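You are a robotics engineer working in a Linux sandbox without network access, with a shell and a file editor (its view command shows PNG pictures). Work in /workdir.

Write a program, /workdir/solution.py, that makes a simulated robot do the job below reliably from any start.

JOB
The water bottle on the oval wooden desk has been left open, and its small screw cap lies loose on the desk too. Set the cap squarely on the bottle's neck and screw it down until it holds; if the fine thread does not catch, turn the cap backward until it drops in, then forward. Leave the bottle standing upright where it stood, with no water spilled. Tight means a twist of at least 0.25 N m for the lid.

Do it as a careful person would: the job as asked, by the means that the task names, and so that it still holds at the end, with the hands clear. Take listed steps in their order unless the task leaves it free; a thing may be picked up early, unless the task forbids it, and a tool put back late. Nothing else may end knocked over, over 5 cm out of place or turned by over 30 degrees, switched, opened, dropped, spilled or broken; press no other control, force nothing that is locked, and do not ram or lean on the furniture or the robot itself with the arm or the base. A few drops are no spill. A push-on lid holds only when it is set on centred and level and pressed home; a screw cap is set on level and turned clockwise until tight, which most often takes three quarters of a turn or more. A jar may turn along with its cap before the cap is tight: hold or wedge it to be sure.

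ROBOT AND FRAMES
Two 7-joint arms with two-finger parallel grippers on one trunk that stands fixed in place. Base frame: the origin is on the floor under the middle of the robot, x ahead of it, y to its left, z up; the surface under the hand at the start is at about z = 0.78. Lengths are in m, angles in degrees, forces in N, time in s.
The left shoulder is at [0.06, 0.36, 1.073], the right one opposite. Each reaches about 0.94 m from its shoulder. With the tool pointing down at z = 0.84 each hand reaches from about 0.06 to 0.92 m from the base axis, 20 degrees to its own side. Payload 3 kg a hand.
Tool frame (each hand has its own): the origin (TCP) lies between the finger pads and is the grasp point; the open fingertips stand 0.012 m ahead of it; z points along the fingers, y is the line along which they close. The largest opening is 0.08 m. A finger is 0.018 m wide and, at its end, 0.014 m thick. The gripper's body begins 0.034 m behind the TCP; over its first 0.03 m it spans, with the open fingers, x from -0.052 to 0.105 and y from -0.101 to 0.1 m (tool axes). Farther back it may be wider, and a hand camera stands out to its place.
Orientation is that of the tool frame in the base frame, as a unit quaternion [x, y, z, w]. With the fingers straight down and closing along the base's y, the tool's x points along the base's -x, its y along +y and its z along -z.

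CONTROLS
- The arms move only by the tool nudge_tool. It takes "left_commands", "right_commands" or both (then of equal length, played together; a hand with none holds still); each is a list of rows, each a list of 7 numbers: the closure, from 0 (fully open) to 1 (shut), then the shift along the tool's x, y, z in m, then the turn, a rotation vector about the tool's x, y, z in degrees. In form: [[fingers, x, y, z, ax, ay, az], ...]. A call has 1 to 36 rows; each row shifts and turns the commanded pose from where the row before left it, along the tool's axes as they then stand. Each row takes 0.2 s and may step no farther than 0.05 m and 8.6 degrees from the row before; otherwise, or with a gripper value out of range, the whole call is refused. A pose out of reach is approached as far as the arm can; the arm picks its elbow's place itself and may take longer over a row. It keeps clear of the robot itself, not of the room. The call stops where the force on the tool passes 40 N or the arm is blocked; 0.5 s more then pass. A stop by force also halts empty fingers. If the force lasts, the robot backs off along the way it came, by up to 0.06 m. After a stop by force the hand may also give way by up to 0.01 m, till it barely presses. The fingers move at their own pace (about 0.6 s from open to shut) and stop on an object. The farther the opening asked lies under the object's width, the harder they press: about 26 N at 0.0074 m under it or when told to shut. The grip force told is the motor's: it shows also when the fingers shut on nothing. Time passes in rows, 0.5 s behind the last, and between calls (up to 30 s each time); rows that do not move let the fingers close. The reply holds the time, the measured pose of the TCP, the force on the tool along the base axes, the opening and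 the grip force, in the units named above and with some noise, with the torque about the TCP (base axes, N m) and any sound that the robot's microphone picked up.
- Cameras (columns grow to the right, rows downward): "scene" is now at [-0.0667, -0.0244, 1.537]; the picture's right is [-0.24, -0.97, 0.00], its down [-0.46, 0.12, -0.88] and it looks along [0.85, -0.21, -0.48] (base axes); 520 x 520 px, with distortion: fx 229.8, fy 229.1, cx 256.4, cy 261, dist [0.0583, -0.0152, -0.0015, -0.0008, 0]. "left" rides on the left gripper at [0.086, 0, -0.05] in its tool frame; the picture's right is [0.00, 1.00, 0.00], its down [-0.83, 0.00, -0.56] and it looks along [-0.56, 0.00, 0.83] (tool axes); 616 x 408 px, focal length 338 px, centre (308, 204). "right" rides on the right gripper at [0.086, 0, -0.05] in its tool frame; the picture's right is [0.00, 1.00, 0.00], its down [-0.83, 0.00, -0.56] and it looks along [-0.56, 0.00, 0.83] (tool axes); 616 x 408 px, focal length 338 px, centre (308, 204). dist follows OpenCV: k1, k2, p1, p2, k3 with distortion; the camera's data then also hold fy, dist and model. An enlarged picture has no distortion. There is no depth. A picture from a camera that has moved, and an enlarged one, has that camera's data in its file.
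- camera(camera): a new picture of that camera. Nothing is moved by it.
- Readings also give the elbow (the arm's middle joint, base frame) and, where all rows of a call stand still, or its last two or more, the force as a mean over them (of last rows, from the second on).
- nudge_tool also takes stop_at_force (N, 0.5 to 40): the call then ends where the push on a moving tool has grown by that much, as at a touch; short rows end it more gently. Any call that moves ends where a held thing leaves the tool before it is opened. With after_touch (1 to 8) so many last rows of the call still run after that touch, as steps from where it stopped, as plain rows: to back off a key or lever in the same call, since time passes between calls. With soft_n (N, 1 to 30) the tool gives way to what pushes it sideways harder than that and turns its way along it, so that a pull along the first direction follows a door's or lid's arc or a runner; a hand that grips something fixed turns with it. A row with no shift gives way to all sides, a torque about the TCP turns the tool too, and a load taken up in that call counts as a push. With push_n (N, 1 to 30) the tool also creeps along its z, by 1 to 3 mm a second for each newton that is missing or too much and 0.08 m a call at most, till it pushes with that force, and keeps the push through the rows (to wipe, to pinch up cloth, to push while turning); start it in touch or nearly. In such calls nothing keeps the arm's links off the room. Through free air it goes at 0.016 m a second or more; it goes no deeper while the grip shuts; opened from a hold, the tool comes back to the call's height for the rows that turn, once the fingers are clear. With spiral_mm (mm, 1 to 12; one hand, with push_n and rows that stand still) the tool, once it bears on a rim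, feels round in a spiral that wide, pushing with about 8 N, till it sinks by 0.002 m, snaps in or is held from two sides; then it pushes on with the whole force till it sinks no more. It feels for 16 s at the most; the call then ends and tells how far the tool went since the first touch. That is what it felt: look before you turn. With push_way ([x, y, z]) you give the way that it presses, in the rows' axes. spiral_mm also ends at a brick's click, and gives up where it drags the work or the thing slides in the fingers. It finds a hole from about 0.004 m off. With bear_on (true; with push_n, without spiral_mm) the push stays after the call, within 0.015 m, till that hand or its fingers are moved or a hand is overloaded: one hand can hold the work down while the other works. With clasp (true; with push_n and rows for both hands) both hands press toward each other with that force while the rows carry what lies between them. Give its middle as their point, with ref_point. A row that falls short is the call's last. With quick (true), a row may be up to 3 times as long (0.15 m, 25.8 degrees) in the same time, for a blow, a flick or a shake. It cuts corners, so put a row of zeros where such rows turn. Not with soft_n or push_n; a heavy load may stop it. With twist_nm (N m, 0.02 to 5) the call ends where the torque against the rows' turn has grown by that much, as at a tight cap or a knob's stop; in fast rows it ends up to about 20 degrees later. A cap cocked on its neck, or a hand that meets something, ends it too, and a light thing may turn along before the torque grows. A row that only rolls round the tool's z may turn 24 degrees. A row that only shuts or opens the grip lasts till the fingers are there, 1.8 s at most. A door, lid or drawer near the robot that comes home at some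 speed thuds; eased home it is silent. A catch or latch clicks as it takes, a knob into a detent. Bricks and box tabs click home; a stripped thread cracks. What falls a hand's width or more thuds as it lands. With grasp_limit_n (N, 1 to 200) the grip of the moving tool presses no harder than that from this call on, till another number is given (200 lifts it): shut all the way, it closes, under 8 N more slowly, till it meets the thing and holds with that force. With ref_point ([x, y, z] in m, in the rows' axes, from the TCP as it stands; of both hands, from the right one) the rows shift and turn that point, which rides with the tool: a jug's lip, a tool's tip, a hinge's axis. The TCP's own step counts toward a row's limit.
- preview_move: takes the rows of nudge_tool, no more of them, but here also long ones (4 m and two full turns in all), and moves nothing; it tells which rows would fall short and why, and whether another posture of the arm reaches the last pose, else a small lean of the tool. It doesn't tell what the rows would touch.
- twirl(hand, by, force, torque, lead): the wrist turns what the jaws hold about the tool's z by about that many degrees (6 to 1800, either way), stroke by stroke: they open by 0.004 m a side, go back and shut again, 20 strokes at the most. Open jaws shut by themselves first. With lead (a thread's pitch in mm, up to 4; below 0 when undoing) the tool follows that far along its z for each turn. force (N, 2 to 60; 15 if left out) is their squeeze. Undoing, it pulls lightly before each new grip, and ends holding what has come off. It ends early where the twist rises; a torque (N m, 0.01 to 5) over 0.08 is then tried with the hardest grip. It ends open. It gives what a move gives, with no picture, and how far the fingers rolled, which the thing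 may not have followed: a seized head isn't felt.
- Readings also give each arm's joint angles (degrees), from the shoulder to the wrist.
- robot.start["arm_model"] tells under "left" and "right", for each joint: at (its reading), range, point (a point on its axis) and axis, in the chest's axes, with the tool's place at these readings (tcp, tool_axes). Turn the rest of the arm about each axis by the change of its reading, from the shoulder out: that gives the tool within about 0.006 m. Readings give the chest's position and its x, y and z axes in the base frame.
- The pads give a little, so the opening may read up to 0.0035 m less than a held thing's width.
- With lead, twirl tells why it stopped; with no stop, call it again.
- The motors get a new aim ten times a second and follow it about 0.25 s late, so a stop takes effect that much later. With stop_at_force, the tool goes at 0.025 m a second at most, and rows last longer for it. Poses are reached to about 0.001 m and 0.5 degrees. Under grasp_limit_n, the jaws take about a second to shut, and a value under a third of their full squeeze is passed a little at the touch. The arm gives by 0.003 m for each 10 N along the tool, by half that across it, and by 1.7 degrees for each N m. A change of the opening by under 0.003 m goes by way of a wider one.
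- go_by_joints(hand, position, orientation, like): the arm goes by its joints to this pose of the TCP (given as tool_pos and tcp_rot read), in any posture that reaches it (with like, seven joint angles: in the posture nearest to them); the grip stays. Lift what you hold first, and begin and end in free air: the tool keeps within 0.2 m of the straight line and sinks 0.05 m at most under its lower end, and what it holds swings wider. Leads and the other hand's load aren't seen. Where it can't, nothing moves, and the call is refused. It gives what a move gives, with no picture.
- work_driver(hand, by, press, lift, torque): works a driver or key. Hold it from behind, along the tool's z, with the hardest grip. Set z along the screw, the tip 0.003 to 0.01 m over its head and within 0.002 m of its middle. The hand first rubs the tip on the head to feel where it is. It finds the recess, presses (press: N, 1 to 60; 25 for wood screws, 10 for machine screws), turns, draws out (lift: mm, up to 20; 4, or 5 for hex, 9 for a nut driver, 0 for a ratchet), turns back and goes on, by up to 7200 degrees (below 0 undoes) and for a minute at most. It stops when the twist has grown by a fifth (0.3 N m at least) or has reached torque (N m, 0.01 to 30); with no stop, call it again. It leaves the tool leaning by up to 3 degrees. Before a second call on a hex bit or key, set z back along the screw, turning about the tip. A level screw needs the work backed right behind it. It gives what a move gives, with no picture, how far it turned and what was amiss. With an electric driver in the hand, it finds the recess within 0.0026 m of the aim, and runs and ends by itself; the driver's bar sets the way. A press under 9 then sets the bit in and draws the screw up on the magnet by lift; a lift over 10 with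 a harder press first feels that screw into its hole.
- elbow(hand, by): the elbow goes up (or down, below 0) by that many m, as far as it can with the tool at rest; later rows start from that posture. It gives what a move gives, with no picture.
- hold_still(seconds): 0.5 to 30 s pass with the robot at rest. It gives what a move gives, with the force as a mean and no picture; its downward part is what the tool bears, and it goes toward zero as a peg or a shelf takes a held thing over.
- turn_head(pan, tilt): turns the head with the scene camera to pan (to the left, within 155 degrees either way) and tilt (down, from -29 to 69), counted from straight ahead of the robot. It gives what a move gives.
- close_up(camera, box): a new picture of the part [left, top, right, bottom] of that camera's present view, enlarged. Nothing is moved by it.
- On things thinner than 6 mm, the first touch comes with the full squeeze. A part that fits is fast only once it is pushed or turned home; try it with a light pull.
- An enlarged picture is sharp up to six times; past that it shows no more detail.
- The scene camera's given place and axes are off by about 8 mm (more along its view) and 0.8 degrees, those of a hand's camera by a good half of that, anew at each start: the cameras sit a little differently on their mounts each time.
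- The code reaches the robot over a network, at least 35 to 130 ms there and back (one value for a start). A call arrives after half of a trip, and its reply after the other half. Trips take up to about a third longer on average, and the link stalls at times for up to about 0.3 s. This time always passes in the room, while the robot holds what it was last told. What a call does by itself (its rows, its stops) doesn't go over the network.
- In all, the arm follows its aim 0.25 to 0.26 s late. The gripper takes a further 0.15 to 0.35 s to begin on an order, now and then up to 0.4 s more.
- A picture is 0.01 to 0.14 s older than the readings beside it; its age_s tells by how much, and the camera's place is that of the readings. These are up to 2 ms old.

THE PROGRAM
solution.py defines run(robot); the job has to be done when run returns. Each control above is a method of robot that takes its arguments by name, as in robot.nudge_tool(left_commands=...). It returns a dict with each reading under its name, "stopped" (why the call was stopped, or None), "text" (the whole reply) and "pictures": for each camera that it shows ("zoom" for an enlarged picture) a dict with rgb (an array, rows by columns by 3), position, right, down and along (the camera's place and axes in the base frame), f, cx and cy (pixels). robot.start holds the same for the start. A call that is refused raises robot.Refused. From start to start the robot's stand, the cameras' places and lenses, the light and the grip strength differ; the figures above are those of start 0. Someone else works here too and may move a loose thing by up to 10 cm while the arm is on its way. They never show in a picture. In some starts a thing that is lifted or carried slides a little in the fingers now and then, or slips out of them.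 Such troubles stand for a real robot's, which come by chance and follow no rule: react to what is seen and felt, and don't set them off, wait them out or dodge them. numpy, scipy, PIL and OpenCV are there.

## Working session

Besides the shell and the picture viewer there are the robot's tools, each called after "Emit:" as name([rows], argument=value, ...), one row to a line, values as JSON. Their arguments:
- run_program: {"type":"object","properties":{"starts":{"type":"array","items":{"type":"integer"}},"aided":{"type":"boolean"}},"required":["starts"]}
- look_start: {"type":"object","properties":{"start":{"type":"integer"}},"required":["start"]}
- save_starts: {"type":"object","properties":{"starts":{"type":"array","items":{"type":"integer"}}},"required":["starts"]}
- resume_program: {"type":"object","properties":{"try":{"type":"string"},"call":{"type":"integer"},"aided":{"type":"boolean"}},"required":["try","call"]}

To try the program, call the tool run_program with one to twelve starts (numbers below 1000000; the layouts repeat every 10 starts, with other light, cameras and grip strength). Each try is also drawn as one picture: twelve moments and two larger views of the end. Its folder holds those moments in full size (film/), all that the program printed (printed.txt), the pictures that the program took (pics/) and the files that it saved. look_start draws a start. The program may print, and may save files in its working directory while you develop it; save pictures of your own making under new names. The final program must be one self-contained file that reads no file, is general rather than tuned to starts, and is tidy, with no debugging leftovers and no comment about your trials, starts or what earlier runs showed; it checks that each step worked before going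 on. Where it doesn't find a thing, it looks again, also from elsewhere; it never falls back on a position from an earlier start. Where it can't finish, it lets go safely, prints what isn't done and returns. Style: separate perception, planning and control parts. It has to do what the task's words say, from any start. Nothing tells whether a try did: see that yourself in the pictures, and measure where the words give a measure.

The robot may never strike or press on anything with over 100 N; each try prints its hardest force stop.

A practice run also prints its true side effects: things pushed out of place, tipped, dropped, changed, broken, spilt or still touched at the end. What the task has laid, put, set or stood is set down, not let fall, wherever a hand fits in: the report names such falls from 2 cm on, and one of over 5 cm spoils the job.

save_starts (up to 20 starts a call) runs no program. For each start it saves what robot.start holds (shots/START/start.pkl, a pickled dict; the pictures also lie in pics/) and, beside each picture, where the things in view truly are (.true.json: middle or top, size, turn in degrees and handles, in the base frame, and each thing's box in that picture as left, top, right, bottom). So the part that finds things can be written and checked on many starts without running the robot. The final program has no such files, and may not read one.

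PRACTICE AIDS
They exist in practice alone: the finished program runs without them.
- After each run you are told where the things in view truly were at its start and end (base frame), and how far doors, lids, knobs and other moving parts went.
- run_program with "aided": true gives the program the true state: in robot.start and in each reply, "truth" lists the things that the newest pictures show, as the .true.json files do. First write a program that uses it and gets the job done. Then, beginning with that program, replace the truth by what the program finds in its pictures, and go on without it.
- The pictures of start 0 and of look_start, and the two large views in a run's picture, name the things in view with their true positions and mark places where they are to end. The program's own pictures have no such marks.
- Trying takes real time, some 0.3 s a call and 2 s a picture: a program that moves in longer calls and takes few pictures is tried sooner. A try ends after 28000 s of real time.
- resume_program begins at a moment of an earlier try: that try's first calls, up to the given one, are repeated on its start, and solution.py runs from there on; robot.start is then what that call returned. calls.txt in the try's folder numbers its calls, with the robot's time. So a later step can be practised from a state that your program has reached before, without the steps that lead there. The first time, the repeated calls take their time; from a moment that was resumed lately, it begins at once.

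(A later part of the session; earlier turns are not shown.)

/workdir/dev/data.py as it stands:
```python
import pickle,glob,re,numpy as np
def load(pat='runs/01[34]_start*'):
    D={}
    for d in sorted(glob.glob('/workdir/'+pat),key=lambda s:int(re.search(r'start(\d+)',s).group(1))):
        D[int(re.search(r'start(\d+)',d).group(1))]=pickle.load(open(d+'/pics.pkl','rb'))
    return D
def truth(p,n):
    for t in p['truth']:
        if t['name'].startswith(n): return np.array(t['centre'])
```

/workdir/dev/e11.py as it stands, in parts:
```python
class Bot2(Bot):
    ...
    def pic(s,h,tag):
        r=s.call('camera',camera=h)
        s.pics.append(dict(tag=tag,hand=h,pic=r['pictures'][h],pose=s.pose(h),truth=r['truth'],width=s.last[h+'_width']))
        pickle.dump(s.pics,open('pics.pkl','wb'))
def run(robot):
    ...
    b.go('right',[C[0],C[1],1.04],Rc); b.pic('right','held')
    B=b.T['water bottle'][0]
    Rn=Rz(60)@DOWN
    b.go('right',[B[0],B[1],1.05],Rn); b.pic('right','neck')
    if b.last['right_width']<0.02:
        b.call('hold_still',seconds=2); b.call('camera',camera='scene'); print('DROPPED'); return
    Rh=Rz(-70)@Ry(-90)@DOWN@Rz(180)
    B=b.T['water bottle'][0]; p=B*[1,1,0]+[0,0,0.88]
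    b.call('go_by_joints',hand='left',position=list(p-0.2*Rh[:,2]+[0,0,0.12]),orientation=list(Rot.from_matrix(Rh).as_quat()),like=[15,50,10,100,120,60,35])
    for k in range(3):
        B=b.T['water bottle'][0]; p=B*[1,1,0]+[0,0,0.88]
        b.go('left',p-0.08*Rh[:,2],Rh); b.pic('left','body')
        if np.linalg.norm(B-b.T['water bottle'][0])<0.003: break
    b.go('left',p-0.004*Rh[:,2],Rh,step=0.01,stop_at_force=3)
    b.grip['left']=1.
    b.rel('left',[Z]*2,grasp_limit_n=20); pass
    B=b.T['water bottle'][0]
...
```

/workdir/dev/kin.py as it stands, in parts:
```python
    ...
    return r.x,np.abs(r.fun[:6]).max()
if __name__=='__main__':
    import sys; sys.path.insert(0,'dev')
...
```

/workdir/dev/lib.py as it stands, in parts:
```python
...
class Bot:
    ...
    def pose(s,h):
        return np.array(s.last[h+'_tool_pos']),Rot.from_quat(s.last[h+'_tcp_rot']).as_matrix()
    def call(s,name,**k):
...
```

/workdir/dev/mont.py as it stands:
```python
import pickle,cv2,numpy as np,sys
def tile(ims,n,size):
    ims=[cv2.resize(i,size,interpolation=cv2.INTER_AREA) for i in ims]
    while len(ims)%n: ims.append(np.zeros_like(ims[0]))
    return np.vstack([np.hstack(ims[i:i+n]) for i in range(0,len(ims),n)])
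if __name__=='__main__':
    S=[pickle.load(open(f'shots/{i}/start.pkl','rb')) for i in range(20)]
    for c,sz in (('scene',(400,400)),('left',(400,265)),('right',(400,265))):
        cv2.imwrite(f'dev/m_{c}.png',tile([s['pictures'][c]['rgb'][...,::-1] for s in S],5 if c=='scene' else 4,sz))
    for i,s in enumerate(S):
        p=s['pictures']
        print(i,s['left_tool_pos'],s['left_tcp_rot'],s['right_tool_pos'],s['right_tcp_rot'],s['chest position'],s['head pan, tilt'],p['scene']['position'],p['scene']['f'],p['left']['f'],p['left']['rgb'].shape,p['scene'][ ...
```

View /workdir/dev/v.png

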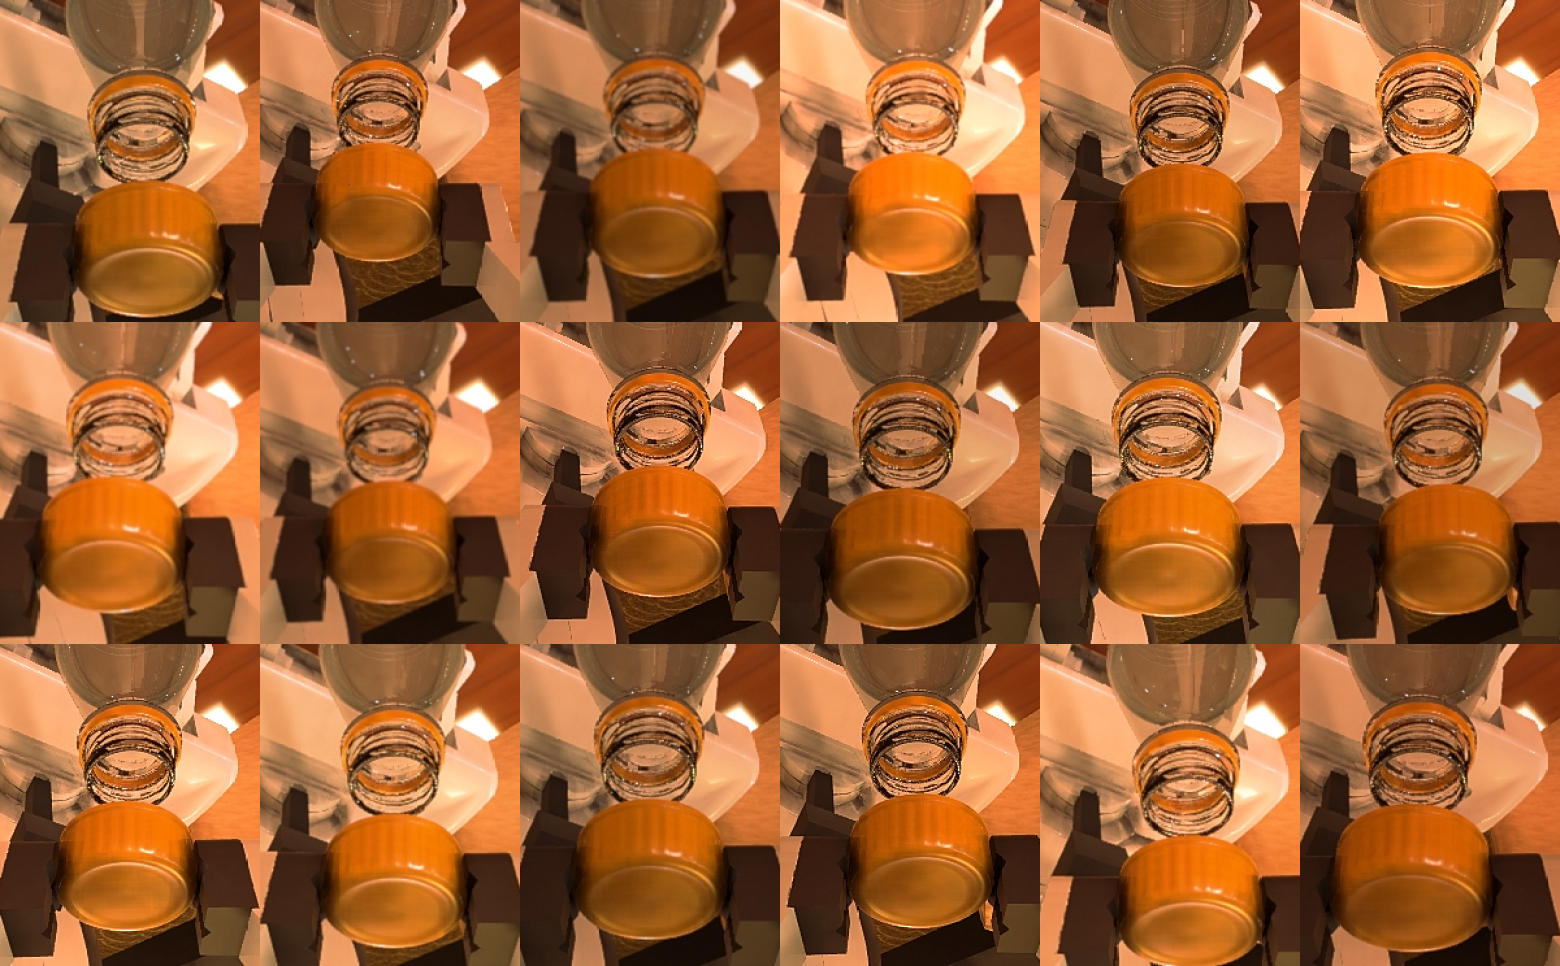

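```bash
cd /workdir; python3 - <<'E'
import sys; sys.path.insert(0,'dev')
from data import *; from mont import tile; import cv2
D=load()
ims=[]
for s in (3,6,10):
    P=D[s]
    for i in (0,4,8,11):
        a=P[i]['pic']['rgb'].astype(np.float32); a=cv2.GaussianBlur(a,(0,0),0.7)
        f=(a[...,1]-a[...,2])/(a[...,0]+20)
        ims.append(cv2.applyColorMap(np.clip(f/0.7*255,0,255).astype(np.uint8),cv2.COLORMAP_TURBO))
cv2.imwrite('dev/v.png',tile(ims,4,(462,306)))
E
```

```text
(no output)
```

View /workdir/dev/v.png

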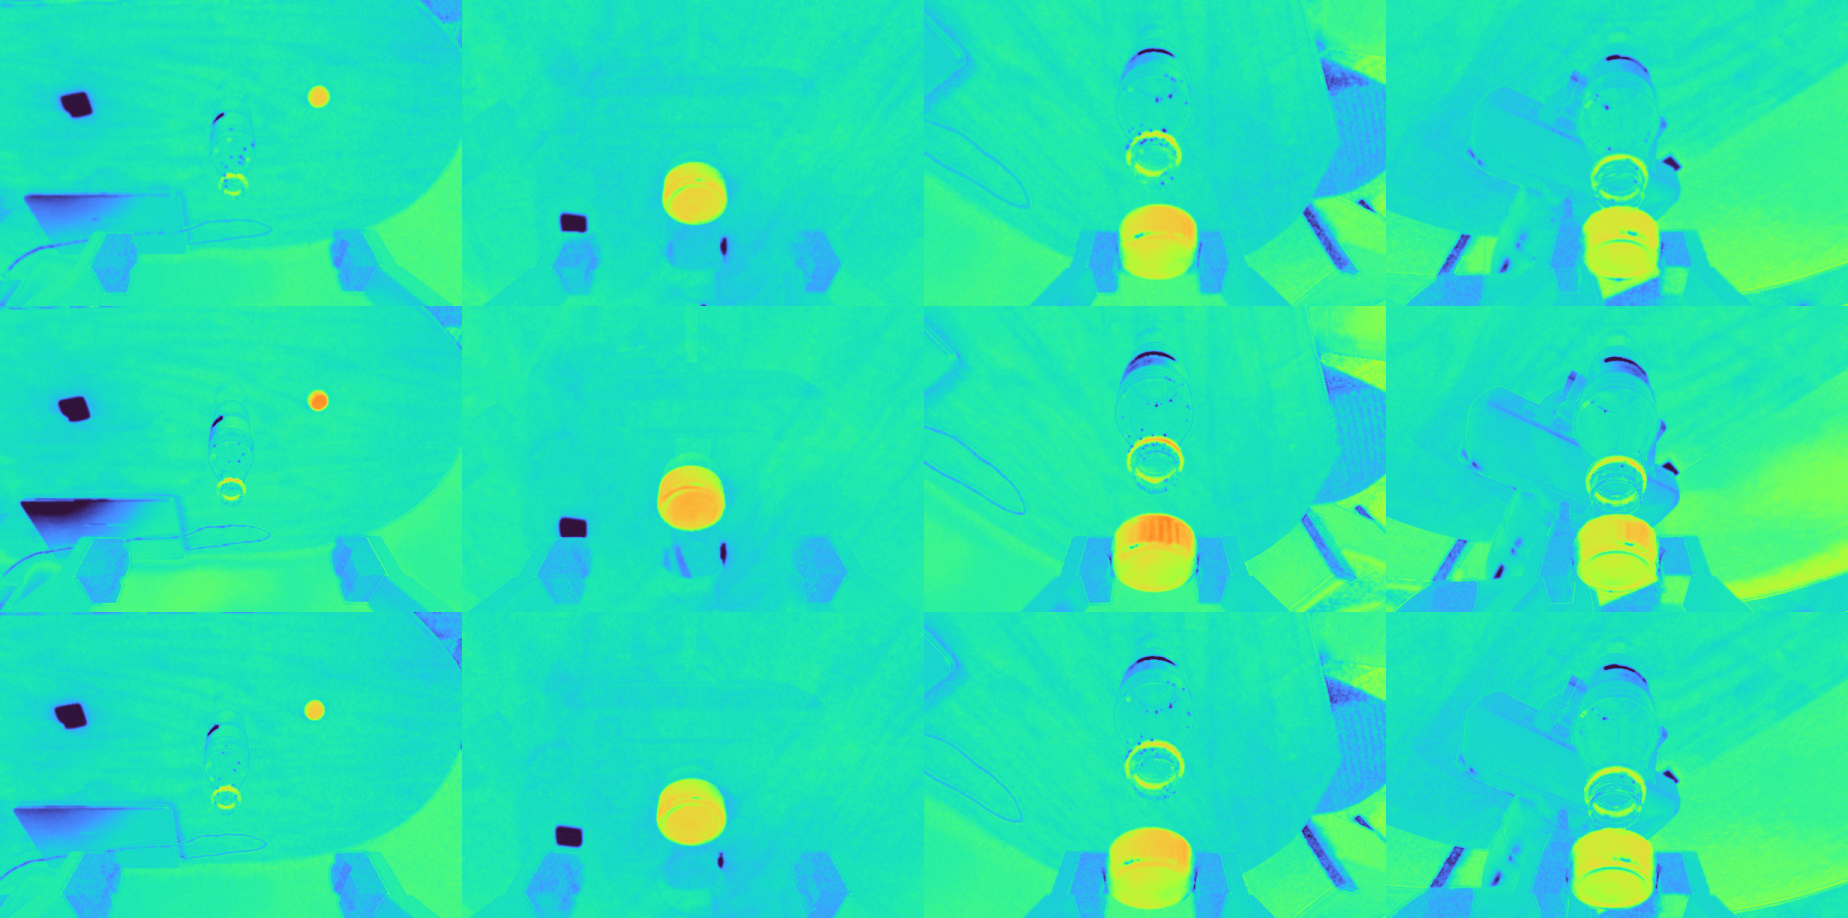

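```bash
cd /workdir; cat > dev/cal.py <<'E'
import sys; sys.path.insert(0,'/workdir/dev')
from data import *
import cv2
from scipy.spatial.transform import Rotation as Rot
from scipy.optimize import least_squares
from scipy.ndimage import map_coordinates, gaussian_filter1d
def yellow(rgb):
    a=cv2.GaussianBlur(rgb.astype(np.float32),(0,0),0.7); return (a[...,1]-a[...,2])/(a[...,0]+20)
def camof(pic,e):
    Rc=np.c_[pic['right'],pic['down'],pic['along']]; U,_,V=np.linalg.svd(Rc); Rc=U@V
    return pic['position']+Rc@e[:3], Rc@Rot.from_rotvec(e[3:6]).as_matrix()
def proj(pic,e,X):
    c,R=camof(pic,e); q=(X-c)@R; f=pic['f']*(1+(e[6] if len(e)>6 else 0))
    return q[...,:2]/q[...,2:]*f+[pic['cx']-0.5,pic['cy']-0.5]
A=np.linspace(0,2*np.pi,180,endpoint=False); CIRC=np.c_[np.cos(A),np.sin(A),0*A]
T=np.linspace(0,2*np.pi,60,endpoint=False); N=np.c_[np.cos(T),np.sin(T)]
def cyl(c,r0,r1,h): return np.vstack([c+CIRC*r0,c+CIRC*r1+[0,0,h]])
def edges(img,P,N,w):
    s=np.arange(-w,w+.01,0.25); Q=P[:,None]+s[None,:,None]*N[:,None]
    Tn=N[:,::-1]*[1,-1]
    v=np.mean([map_coordinates(img,[(Q+k*Tn[:,None])[...,1],(Q+k*Tn[:,None])[...,0]],order=1,mode='nearest') for k in(-1,0,1)],0)
    g=-gaussian_filter1d(v,2.5,axis=1,order=1,mode='nearest')*4
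    k=g.argmax(1); return P+s[k,None]*N,g.max(1)
def blob(img,u):
    m=(img>0.36).astype(np.uint8); m=cv2.morphologyEx(m,cv2.MORPH_OPEN,np.ones((5,5)))
    n,lab,st,ce=cv2.connectedComponentsWithStats(m)
    k=1+np.argmin(np.linalg.norm(ce[1:]-u,axis=1)); P=np.argwhere(lab==k)[:,::-1].astype(float)
    return P[(P@N.T).argmax(0)]
if __name__=='__main__':
    D=load(); obs={}
    for s,P in D.items():
        C=truth(P[1],'lid')*[1,1,0]+[0,0,0.78]; o=[]
        for p in P[:6]:
            y=yellow(p['pic']['rgb']); S=blob(y,proj(p['pic'],np.zeros(6),C+[0,0,.006]))
            E,g=edges(y,S,N,3); o.append((p['pic'],(E*N).sum(1),g>0.02))
        obs[s]=(C,o)
    def res(s,e,g):
        C,o=obs[s]
        return np.concatenate([((proj(pic,e,cyl(C+[0,0,g[3]],*g[:3]))@N.T).max(0)+g[4]-h)[ok] for pic,h,ok in o])
    g=np.array([0.016,0.0155,0.013,0,0]); E={s:np.zeros(6) for s in D}
    for it in range(8):
        for s in D: E[s]=least_squares(lambda e:np.r_[res(s,e,g),e[:3]/.03,e[3:]/.05],E[s],loss='soft_l1',f_scale=.4,x_scale=[1e-3]*3+[3e-3]*3).x
        g=least_squares(lambda g:np.r_[np.concatenate([res(s,E[s],g) for s in D]),g[3]*1e6],g,loss='soft_l1',f_scale=.4,x_scale=[1e-3]*4+[1]).x
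    print('cap r0 r1 h z0 bias',g)
    for s in D: print(s,np.round(E[s][:3]*1e3,1),np.round(np.degrees(E[s][3:]),2),round(np.median(np.abs(res(s,E[s],g))),2))
    print(np.mean(list(E.values()),0),np.std(list(E.values()),0))
    pickle.dump(E,open('/workdir/dev/E.pkl','wb'))
E
python3 dev/cal.py; python3 - <<'E'
import sys; sys.path.insert(0,'dev')
from data import *; from mont import tile; import cv2
D=load()
ims=[]
for s in (3,6,10):
    a=D[s][3]['pic']['rgb'][...,::-1]
    a=((a/255.)**0.7*255).astype(np.uint8)
    ims+= [a[278:408,60:240],a[278:408,390:570]]
cv2.imwrite('dev/v.png',np.vstack([np.hstack([cv2.resize(i,None,fx=3,fy=3,interpolation=cv2.INTER_CUBIC) for i in ims[k::2]]) for k in (0,1)]))
E
```

```text
cap r0 r1 h z0 bias [1.54328908e-02 1.50998634e-02 1.19553297e-02 1.22551385e-07
 5.45950630e-01]
0 [-2.8 -5.3  3.2] [-0.39 -0.17 -0.23] 0.37
2 [  4.2  -1.  -12.8] [-0.44 -0.33  0.01] 0.28
3 [ 0.2 -1.1 -5. ] [-0.39 -0.17  0.32] 0.68
4 [-0.1 -2.5 -8.3] [-0.4   0.22  0.02] 0.6
5 [ -1.7  -4.  -10.2] [-0.12 -0.43 -0.63] 0.5
6 [-0.1  0.2 -0.2] [-0.73  0.25 -0.27] 0.41
7 [5.1 1.2 2.8] [-0.26 -0.17  0.56] 0.73
8 [ 0.8 -3.4 -9.6] [-0.5   0.22  0.2 ] 0.71
9 [-2.7  2.1 -3.2] [-0.13 -0.09 -0.69] 0.57
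10 [ 1.3 -1.1  3.2] [ 0.    0.66 -0.52] 0.49
11 [1.1 0.8 5. ] [-0.18 -0.16 -0.08] 0.46
12 [-3.3 -2.3 -2.9] [-0.2   0.41  0.36] 0.4
13 [ 0.7 -1.4 -2. ] [-0.49  0.35  0.1 ] 0.46
14 [-0.8 -1.1  0.1] [ 0.39  0.2  -0.57] 0.45
15 [-0.5  1.   6.3] [-0.36  0.2   0.01] 0.32
16 [-4.4  0.3 -0.4] [-0.51  0.98 -0.15] 0.57
17 [-2.6 -7.5  0.8] [-0.45 -0.36  0.05] 0.49
18 [4.8 0.9 8.5] [-0.11 -0.4   0.35] 0.5
[-4.91697902e-05 -1.35201017e-03 -1.36212117e-03 -5.11169179e-03
  1.15213602e-03 -1.10971401e-03] [0.00265759 0.00243904 0.00583353 0.00425884 0.00657589 0.00619709]
```

View /workdir/dev/v.png

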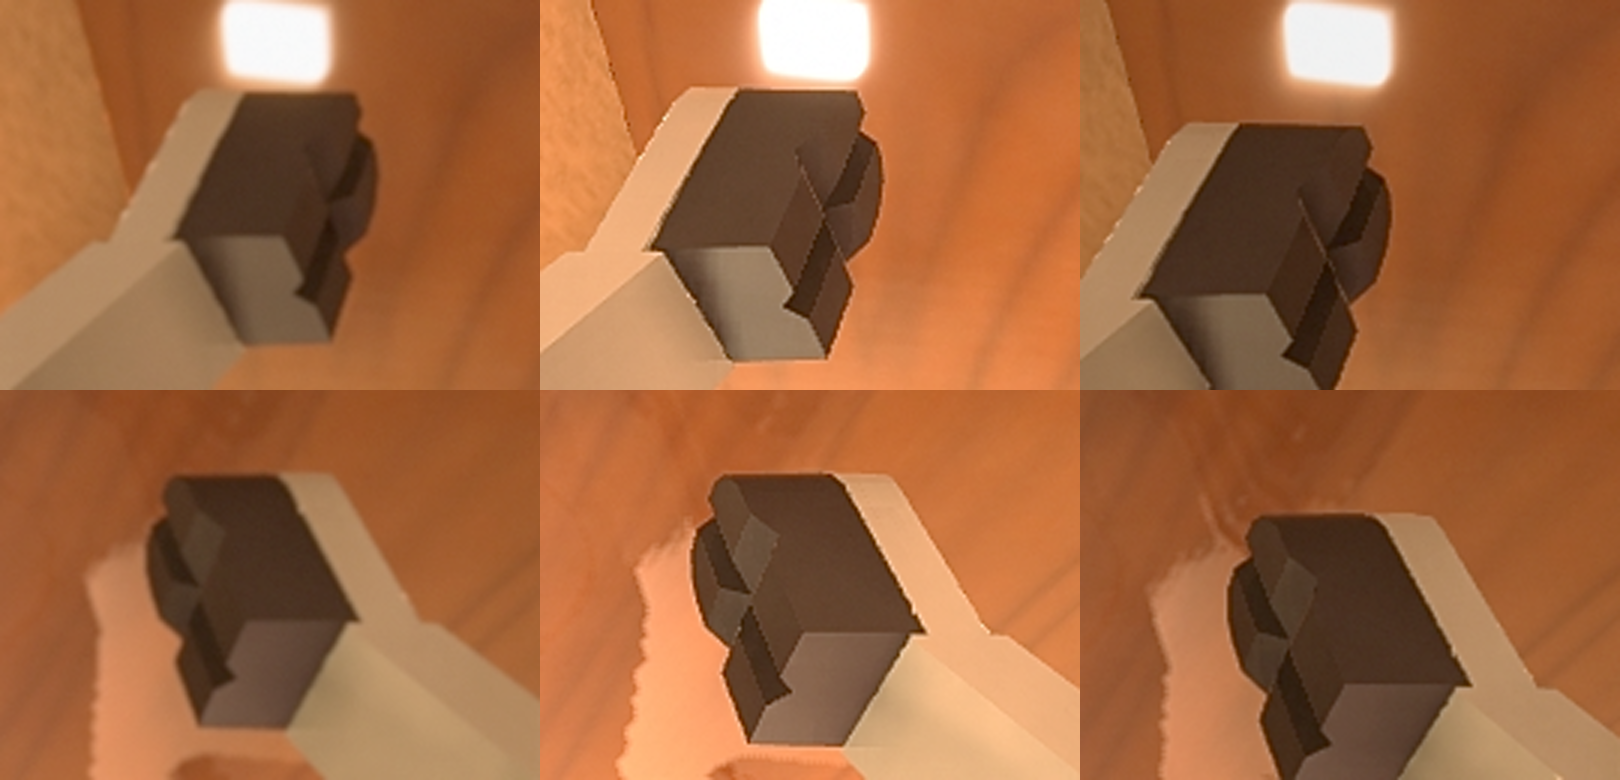

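```bash
cd /workdir; cat > dev/cal2.py <<'E'
from cal import *
def lin(rgb):
    a=cv2.GaussianBlur(rgb.astype(np.float32),(0,0),0.7); return (a[...,1]-a[...,2]-0.25*a[...,0])/150
D=load(); obs={}
for s,P in D.items():
    C=truth(P[1],'lid')*[1,1,0]+[0,0,0.78]; o=[]
    for p in P[:6]:
        y=yellow(p['pic']['rgb']); S=blob(y,proj(p['pic'],np.zeros(6),C+[0,0,.006]))
        E,g=edges(lin(p['pic']['rgb']),S,N,3); o.append((p['pic'],(E*N).sum(1),g>0.01))
    obs[s]=(C,o)
def res(s,e,g,raw=False):
    C,o=obs[s]
    r=[((proj(pic,e,cyl(C+[0,0,g[3]],*g[:3]))@N.T).max(0)+g[4]-h) for pic,h,ok in o]
    return np.array(r) if raw else np.concatenate([a[k[2]] for a,k in zip(r,o)])
for nf in (6,7):
    g=np.array([0.016,0.0155,0.013,0,0]); E={s:np.zeros(nf) for s in D}
    for it in range(12):
        for s in D: E[s]=least_squares(lambda e:np.r_[res(s,e,g),e[:3]/.03,e[3:]/.05],E[s],loss='soft_l1',f_scale=.4,x_scale=([1e-3]*3+[3e-3]*4)[:nf]).x
        g=least_squares(lambda g:np.concatenate([res(s,E[s],g) for s in D]),g,loss='soft_l1',f_scale=.4,x_scale=[1e-3]*4+[1]).x
    print('cap r0 r1 h z0 bias',np.round(g,5))
    print([round(float(np.median(np.abs(res(s,E[s],g)))),2) for s in D])
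    print(np.round(np.mean(list(E.values()),0),4),np.round(np.std(list(E.values()),0),4))
    R=np.array([res(s,E[s],g,True) for s in D]); np.set_printoptions(linewidth=200)
    print(np.round(R.mean(0)[:,::5],1)); print(np.round(R.std(0).mean(1),2))
    pickle.dump(E,open(f'/workdir/dev/E{nf}.pkl','wb'))
E
cd dev; python3 cal2.py
```

```text
cap r0 r1 h z0 bias [ 0.01553  0.01499  0.01181  0.001   -0.33268]
[0.43, 0.32, 0.64, 0.46, 0.39, 0.34, 0.51, 0.52, 0.42, 0.47, 0.24, 0.35, 0.29, 0.37, 0.26, 0.34, 0.46, 0.46]
[ 0.     -0.0004 -0.0011 -0.0027  0.0006  0.0008] [0.0026 0.0025 0.0058 0.0041 0.0063 0.0064]
[[ 0.9 -0.  -0.1  0.3 -0.  -0.1  0.8  0.1 -0.   0.3  0.  -0.1]
 [-0.   0.3 -0.1  0.7  0.2  0.1  0.2  0.4 -0.1 -0.2 -0.7 -0.5]
 [ 0.2 -0.3 -0.1  0.6 -0.3 -0.5 -0.2 -0.  -0.   0.9  1.6  1.3]
 [-0.4 -0.3 -0.3  0.9 -0.1 -0.1  0.  -0.3 -0.3  0.1  0.4  1.3]
 [-0.9 -0.1 -0.4  0.3 -0.   0.2  0.2 -0.3 -0.3  0.2  2.4  3. ]
 [-1.   2.   0.1 -0.6  0.4  3.7  0.2 -0.   0.   0.4  3.1  6.7]]
[0.29 0.53 0.6  0.66 0.83 1.37]
cap r0 r1 h z0 bias [ 0.01553  0.015    0.01182  0.00093 -0.3508 ]
[0.42, 0.3, 0.66, 0.47, 0.36, 0.32, 0.51, 0.52, 0.41, 0.47, 0.23, 0.38, 0.29, 0.37, 0.26, 0.34, 0.48, 0.46]
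[-0.     -0.0005 -0.0012 -0.0026  0.0008  0.0006  0.0011] [0.0027 0.0025 0.0057 0.0039 0.0066 0.0059 0.0041]
[[ 0.9  0.  -0.1  0.4 -0.  -0.1  0.8  0.1 -0.1  0.3  0.  -0.1]
 [-0.1  0.3 -0.1  0.6  0.2  0.1  0.2  0.4 -0.1 -0.1 -0.7 -0.5]
 [ 0.1 -0.3 -0.1  0.6 -0.4 -0.5 -0.2  0.   0.   0.9  1.6  1.3]
 [-0.4 -0.3 -0.3  0.9 -0.  -0.1  0.  -0.2 -0.3  0.1  0.4  1.3]
 [-0.9 -0.1 -0.4  0.3  0.   0.2  0.2 -0.3 -0.3  0.2  2.4  3. ]
 [-1.   2.   0.1 -0.6  0.4  3.6  0.1 -0.   0.   0.4  3.1  6.7]]
[0.3  0.52 0.6  0.65 0.83 1.36]
```

```bash
cd /workdir/dev; sed -i "s/edges(lin(p\['pic'\]\['rgb'\]),S,N,3)/edges(y,S,N,3)/; s/for nf in (6,7)/for nf in (6,)/" cal2.py; python3 cal2.py; python3 - <<'E'
from cal import *
from mont import tile
D=load(); E=pickle.load(open('E6.pkl','rb')); ims=[]
for s in (3,7):
    P=D[s]; C=truth(P[1],'lid')*[1,1,0]+[0,0,0.78]
    for i in (0,2,3,4,5):
        pic=P[i]['pic']; U=proj(pic,E[s],cyl(C,.016,.016,.013)); c=U.mean(0).astype(int); w=int(np.ptp(U[:,0])*.7); k=360/(2*w)
        a=cv2.resize(pic['rgb'][c[1]-w:c[1]+w,c[0]-w:c[0]+w,::-1],(360,360),interpolation=cv2.INTER_CUBIC)
        for u in U[::4]: cv2.circle(a,tuple(((u-c+w+.5)*k).astype(int)),1,(255,255,0),-1)
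        ims.append(a)
cv2.imwrite('v.png',tile(ims,5,(360,360)))
E
```

```text
cap r0 r1 h z0 bias [0.01554 0.01501 0.01146 0.00106 0.58058]
[0.37, 0.32, 0.67, 0.58, 0.51, 0.39, 0.74, 0.73, 0.63, 0.51, 0.42, 0.36, 0.47, 0.45, 0.29, 0.59, 0.52, 0.49]
[ 0.0001 -0.0008 -0.0016 -0.0038  0.0004 -0.0001] [0.0026 0.0024 0.0059 0.0042 0.0064 0.0063]
[[ 0.8 -0.  -0.1  0.3  0.  -0.1  0.9  0.4  0.2  0.5 -0.  -0.1]
 [ 0.1  0.4  0.2  0.7  0.3  0.2  0.   0.  -0.1 -0.1 -0.6 -0.6]
 [ 0.1 -0.2 -0.1  0.6 -0.3 -0.5 -0.3 -0.3 -0.1  0.7  0.5  0.4]
 [-0.8 -0.3 -0.3  0.9 -0.  -0.  -0.1 -0.2 -0.2  0.2  0.2  0.2]
 [-1.1 -0.2 -0.5 -0.2 -0.6  0.2  0.2 -0.2 -0.3  0.1  2.3  2.9]
 [-1.   2.   0.1 -0.5  0.6  3.2  0.1  0.   0.   0.3  3.3  6.5]]
[0.56 0.69 0.62 0.66 0.95 1.44]
```

View /workdir/dev/v.png

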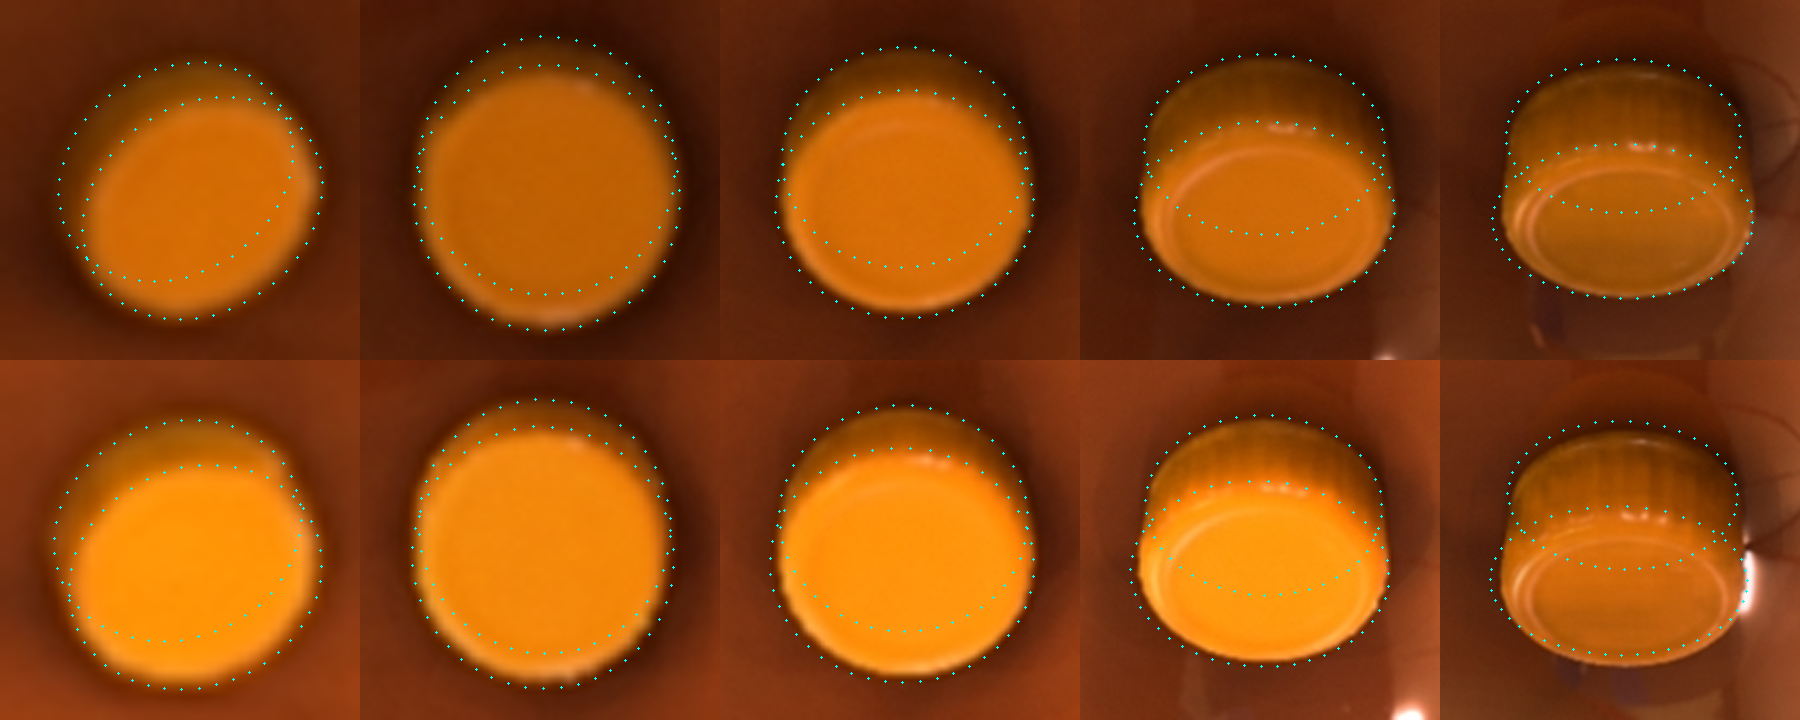

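```bash
cd /workdir/dev; cat > cal2.py <<'E'
from cal import *
def yellow(rgb):
    a=cv2.GaussianBlur(rgb.astype(np.float32),(0,0),0.8); return (a[...,1]-a[...,2])/(a[...,0]+4)
D=load(); obs={}; E=pickle.load(open('E6.pkl','rb'))
g=np.array([0.0155,0.015,0.012,0.0005,0])
def sup(pic,e,C,g):
    U=proj(pic,e,cyl(C+[0,0,g[3]],*g[:3])); return U[(U@N.T).argmax(0)]
def res(s,e,g,raw=False):
    C,o=obs[s]
    r=[((sup(pic,e,C,g)*N).sum(1)+g[4]-h) for pic,h,ok in o]
    return np.array(r) if raw else np.concatenate([a[k[2]] for a,k in zip(r,o)])
for rep in range(2):
    for s,P in D.items():
        C=truth(P[1],'lid')*[1,1,0]+[0,0,0.78]; o=[]
        for p in P[:6]:
            Ed,gr=edges(yellow(p['pic']['rgb']),sup(p['pic'],E[s],C,g),N,5); o.append((p['pic'],(Ed*N).sum(1),gr>0.015))
        obs[s]=(C,o)
    for it in range(10):
        for s in D: E[s]=least_squares(lambda e:np.r_[res(s,e,g),e[:3]/.003,e[3:]/.004],E[s],loss='soft_l1',f_scale=.6,x_scale=([1e-3]*3+[3e-3]*3)).x
        g=least_squares(lambda g:np.concatenate([res(s,E[s],g) for s in D]),g,loss='soft_l1',f_scale=.6,x_scale=[1e-3]*4+[1]).x
print('cap r0 r1 h z0 bias',np.round(g,5))
print([round(float(np.median(np.abs(res(s,E[s],g)))),2) for s in D])
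print(np.round(np.mean(list(E.values()),0),4),np.round(np.std(list(E.values()),0),4))
R=np.array([res(s,E[s],g,True) for s in D]); np.set_printoptions(linewidth=200,suppress=True)
print(np.round(R.mean(0)[:,::5],1)); print(np.round(R.std(0).mean(1),2))
for s in (3,7,8):
    print(s,[np.round(np.linalg.lstsq(np.c_[N,np.ones(60)],r,rcond=None)[0],1).tolist() for r in res(s,E[s],g,True)])
pickle.dump(E,open(f'/workdir/dev/E6b.pkl','wb'))
# camera place relative to the tool pose reading
for p in D[7][:7]:
    t,Rt=p['pose']; pic=p['pic']; print(np.round(Rt.T@(pic['position']-t)*1e3,1),np.round(Rt.T@pic['along'],4),pic['age_s'])
E
python3 cal2.py
```

```text
cap r0 r1 h z0 bias [0.01585 0.01503 0.01196 0.00082 0.49917]
[0.46, 0.26, 0.76, 0.67, 0.5, 0.48, 0.65, 0.75, 0.5, 0.53, 0.53, 0.28, 0.53, 0.46, 0.27, 0.49, 0.48, 0.41]
[-0.0001 -0.0007 -0.0009 -0.0025  0.0008  0.0015] [0.0026 0.0024 0.0057 0.0044 0.0062 0.007 ]
[[ 0.1  0.  -0.1 -0.   0.  -0.1  0.2  0.2  0.1  0.1 -0.1 -0. ]
 [-0.4  1.   0.2  0.4  0.3  0.1  0.2  0.  -0.  -0.2 -0.4 -0.5]
 [ 0.1 -0.2 -0.2  1.8 -0.2 -0.4 -0.3 -0.1  0.   0.3  0.2  0.4]
 [-0.9  0.1 -0.2  0.3  0.1 -0.1 -0.8  0.   0.1  0.2  0.1  0.1]
 [-1.   0.4 -0.  -0.5 -0.   0.1 -0.9  0.   0.2 -0.1 -0.1 -0.1]
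 [ 0.6  1.9 -0.1  1.2 -0.9  0.3 -1.   0.2  0.3 -0.1 -0.2 -0.7]]
[0.68 0.81 0.73 0.67 0.62 0.82]
3 [[0.1, 0.2, -0.9], [-0.7, 1.2, -1.0], [0.2, -0.5, -0.6], [0.1, -0.8, -0.6], [-0.0, -0.5, -0.5], [0.4, 0.9, 0.4]]
7 [[-0.0, 0.5, -0.8], [-0.7, -0.5, -0.9], [0.7, 0.4, -0.6], [-0.3, -0.6, -0.6], [0.4, -0.0, -0.2], [0.3, 0.7, 0.6]]
8 [[0.4, 0.2, -1.0], [-0.9, 0.7, -0.9], [0.8, -0.6, -0.8], [-0.3, -0.9, -0.9], [0.1, -0.4, -0.3], [0.3, 0.7, 0.4]]
[ 86.1   0.5 -50.5] [-0.5607 -0.0013  0.828 ] 0.03
[ 85.7   0.3 -50.3] [-0.5617  0.      0.8273] 0.031
[ 87.    0.  -50.6] [-0.562  -0.0012  0.8271] 0.031
[ 86.5   0.4 -50.6] [-0.5631 -0.0018  0.8264] 0.025
[ 86.7   0.2 -50.5] [-0.5631 -0.0014  0.8264] 0.035
[ 86.8   0.3 -50.8] [-0.5631 -0.0007  0.8263] 0.029
[ 86.8   0.3 -50.8] [-0.5632 -0.0008  0.8263] 0.039
```

```bash
cd /workdir/dev; cat > cal3.py <<'E'
from cal import *
np.set_printoptions(linewidth=200,suppress=True)
D=load(); E=pickle.load(open('E6b.pkl','rb'))
M=[];A_=[]
for i in range(20):
    s=pickle.load(open(f'../shots/{i}/start.pkl','rb'))
    for h in('left','right'):
        Rt=Rot.from_quat(s[h+'_tcp_rot']).as_matrix(); p=s['pictures'][h]
        M.append(Rt.T@(p['position']-s[h+'_tool_pos'])); A_.append(Rt.T@p['along'])
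print(np.mean(M[::2],0),np.mean(M[1::2],0),np.std(M,0),np.mean(A_,0),np.degrees(np.arctan2(-np.mean(A_,0)[0],np.mean(A_,0)[2])))
CAM=np.array([0.0862,0,-0.0504]); a=np.radians(34.2)
AX=np.array([[0,1,0],[-np.cos(a),0,-np.sin(a)],[-np.sin(a),0,np.cos(a)]]).T
def pj(e,X):
    q=(X-CAM-AX@e[:3])@(AX@Rot.from_rotvec(e[3:]).as_matrix()); return q[...,:2]/q[...,2:]*337.5+[307.5,203.5]
def lines(g,w):
    P=[];Nn=[]
    for sd in(-1,1):
        y=w/2
        t=np.linspace(0,1,8)[:,None]
        P+=[np.array([g[0],sd*(y+.003),g[1]])*(1-t)+t*[g[0],sd*(y+.009),g[1]], np.array([g[5],sd*(y+g[2]),.009])*(1-t)+t*[g[5],sd*(y+g[3]),-.006]]
    return P
def ptsn(e,g,w):
    U=[pj(e,L) for L in lines(g,w)]; Nn=[]
    for k,u in enumerate(U):
        d=u[-1]-u[0]; n=np.array([d[1],-d[0]])/np.linalg.norm(d)
        want=[0,-1] if k%2==0 else [-1 if k==1 else 1,0]
        Nn.append(np.tile(n*np.sign(n@want),(8,1)))
    return np.vstack(U),np.vstack(Nn)
g=np.array([.009,.012,.0115,.0115,0,.009]); obs={}
for rep,w in enumerate((10,6,4)):
    for s,P in D.items():
        o=[]
        for p in (P[0],P[3]):
            img=-cv2.GaussianBlur(p['pic']['rgb'][...,0].astype(np.float32),(0,0),.7)
            U,Nn=ptsn(E[s],g,p['width']); Ed,gr=edges(img,U,Nn,w); o.append((p['width'],Ed))
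        obs[s]=o
    def res(g):
        r=[]
        for s in D:
            for wd,Ed in obs[s]:
                U,Nn=ptsn(E[s],g,0.08); r.append(((U-Ed)*Nn).sum(1))
        return np.array(r)
    g=least_squares(lambda g:np.r_[res(g).ravel(),(g[0]-.009)*3e3,(g[5]-g[0])*1e5,g[4]],g,loss='soft_l1',x_scale=1e-3).x
    r=res(g); print(np.round(g,5),np.round(np.median(np.abs(r)),2))
print(np.round(r.reshape(-1,2,4,8).mean(3).reshape(-1,8),1)); print([P[0]['width'] for P in D.values()])
E
python3 cal3.py
```

```text
[ 0.08605  -0.000115 -0.050445] [ 0.086275 -0.00007  -0.05058 ] [0.00047153 0.00034885 0.00013998] [-0.5621975 -0.000225   0.8269975] 34.208083490442654
[0.00876 0.0096  0.00971 0.00977 0.      0.00876] 1.32
[0.0087  0.00961 0.00969 0.00968 0.      0.0087 ] 1.41
[0.00877 0.00956 0.00966 0.00962 0.      0.00877] 1.43
[[-1.1  2.  -2.5 -2.4 -1.   1.8 -2.4 -2.1]
 [-0.1  0.4  0.7  0.9 -0.   0.3  0.6  0.9]
 [-2.   3.  -1.7 -0.9 -2.1  3.  -1.7 -0.7]
 [-0.5  2.8 -1.2 -0.4 -0.6  2.5 -1.2 -0.5]
 [ 1.8  1.2 -0.2 -3.   1.8  0.9 -0.  -3.5]
 [ 1.3 -2.5 -0.7 -3.5  1.2 -2.7 -0.9 -3.5]
 [ 0.5  3.3  1.1  2.8  0.5  3.2  1.1  2.9]
 [-1.2  3.2 -1.2  0.3 -1.6  3.2 -1.1  0.3]
 [ 2.2 -2.9  0.8 -1.8  2.3 -2.8  0.6 -1.8]
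 [-1.1  0.8 -1.6 -3.5 -0.9  0.7 -1.6 -3.5]
 [ 2.2  1.5  0.2 -2.4  2.2  1.3  0.1 -2.4]
 [-1.2  1.5 -1.6 -2.2 -1.3  1.5 -1.4 -2.1]
 [ 0.4 -2.8 -1.1 -3.3  0.2 -2.7 -1.2 -3.4]
 [ 1.   2.8  0.4 -0.5  1.   2.7  0.3 -0.5]
 [ 0.2 -0.7  1.   2.5  0.3 -0.7  1.2  2.5]
 [ 0.8 -3.8 -0.3 -3.   0.7 -3.8 -0.4 -3. ]
 [ 1.3  3.  -0.1 -2.5  1.3  3.  -0.1 -2.5]
 [ 1.8  1.4  1.5  1.6  1.6  1.3  1.5  1.6]]
[0.08, 0.08, 0.0798, 0.0798, 0.0801, 0.0802, 0.08, 0.08, 0.0801, 0.0802, 0.0799, 0.0799, 0.08, 0.08, 0.08, 0.0802, 0.0801, 0.0802]
```

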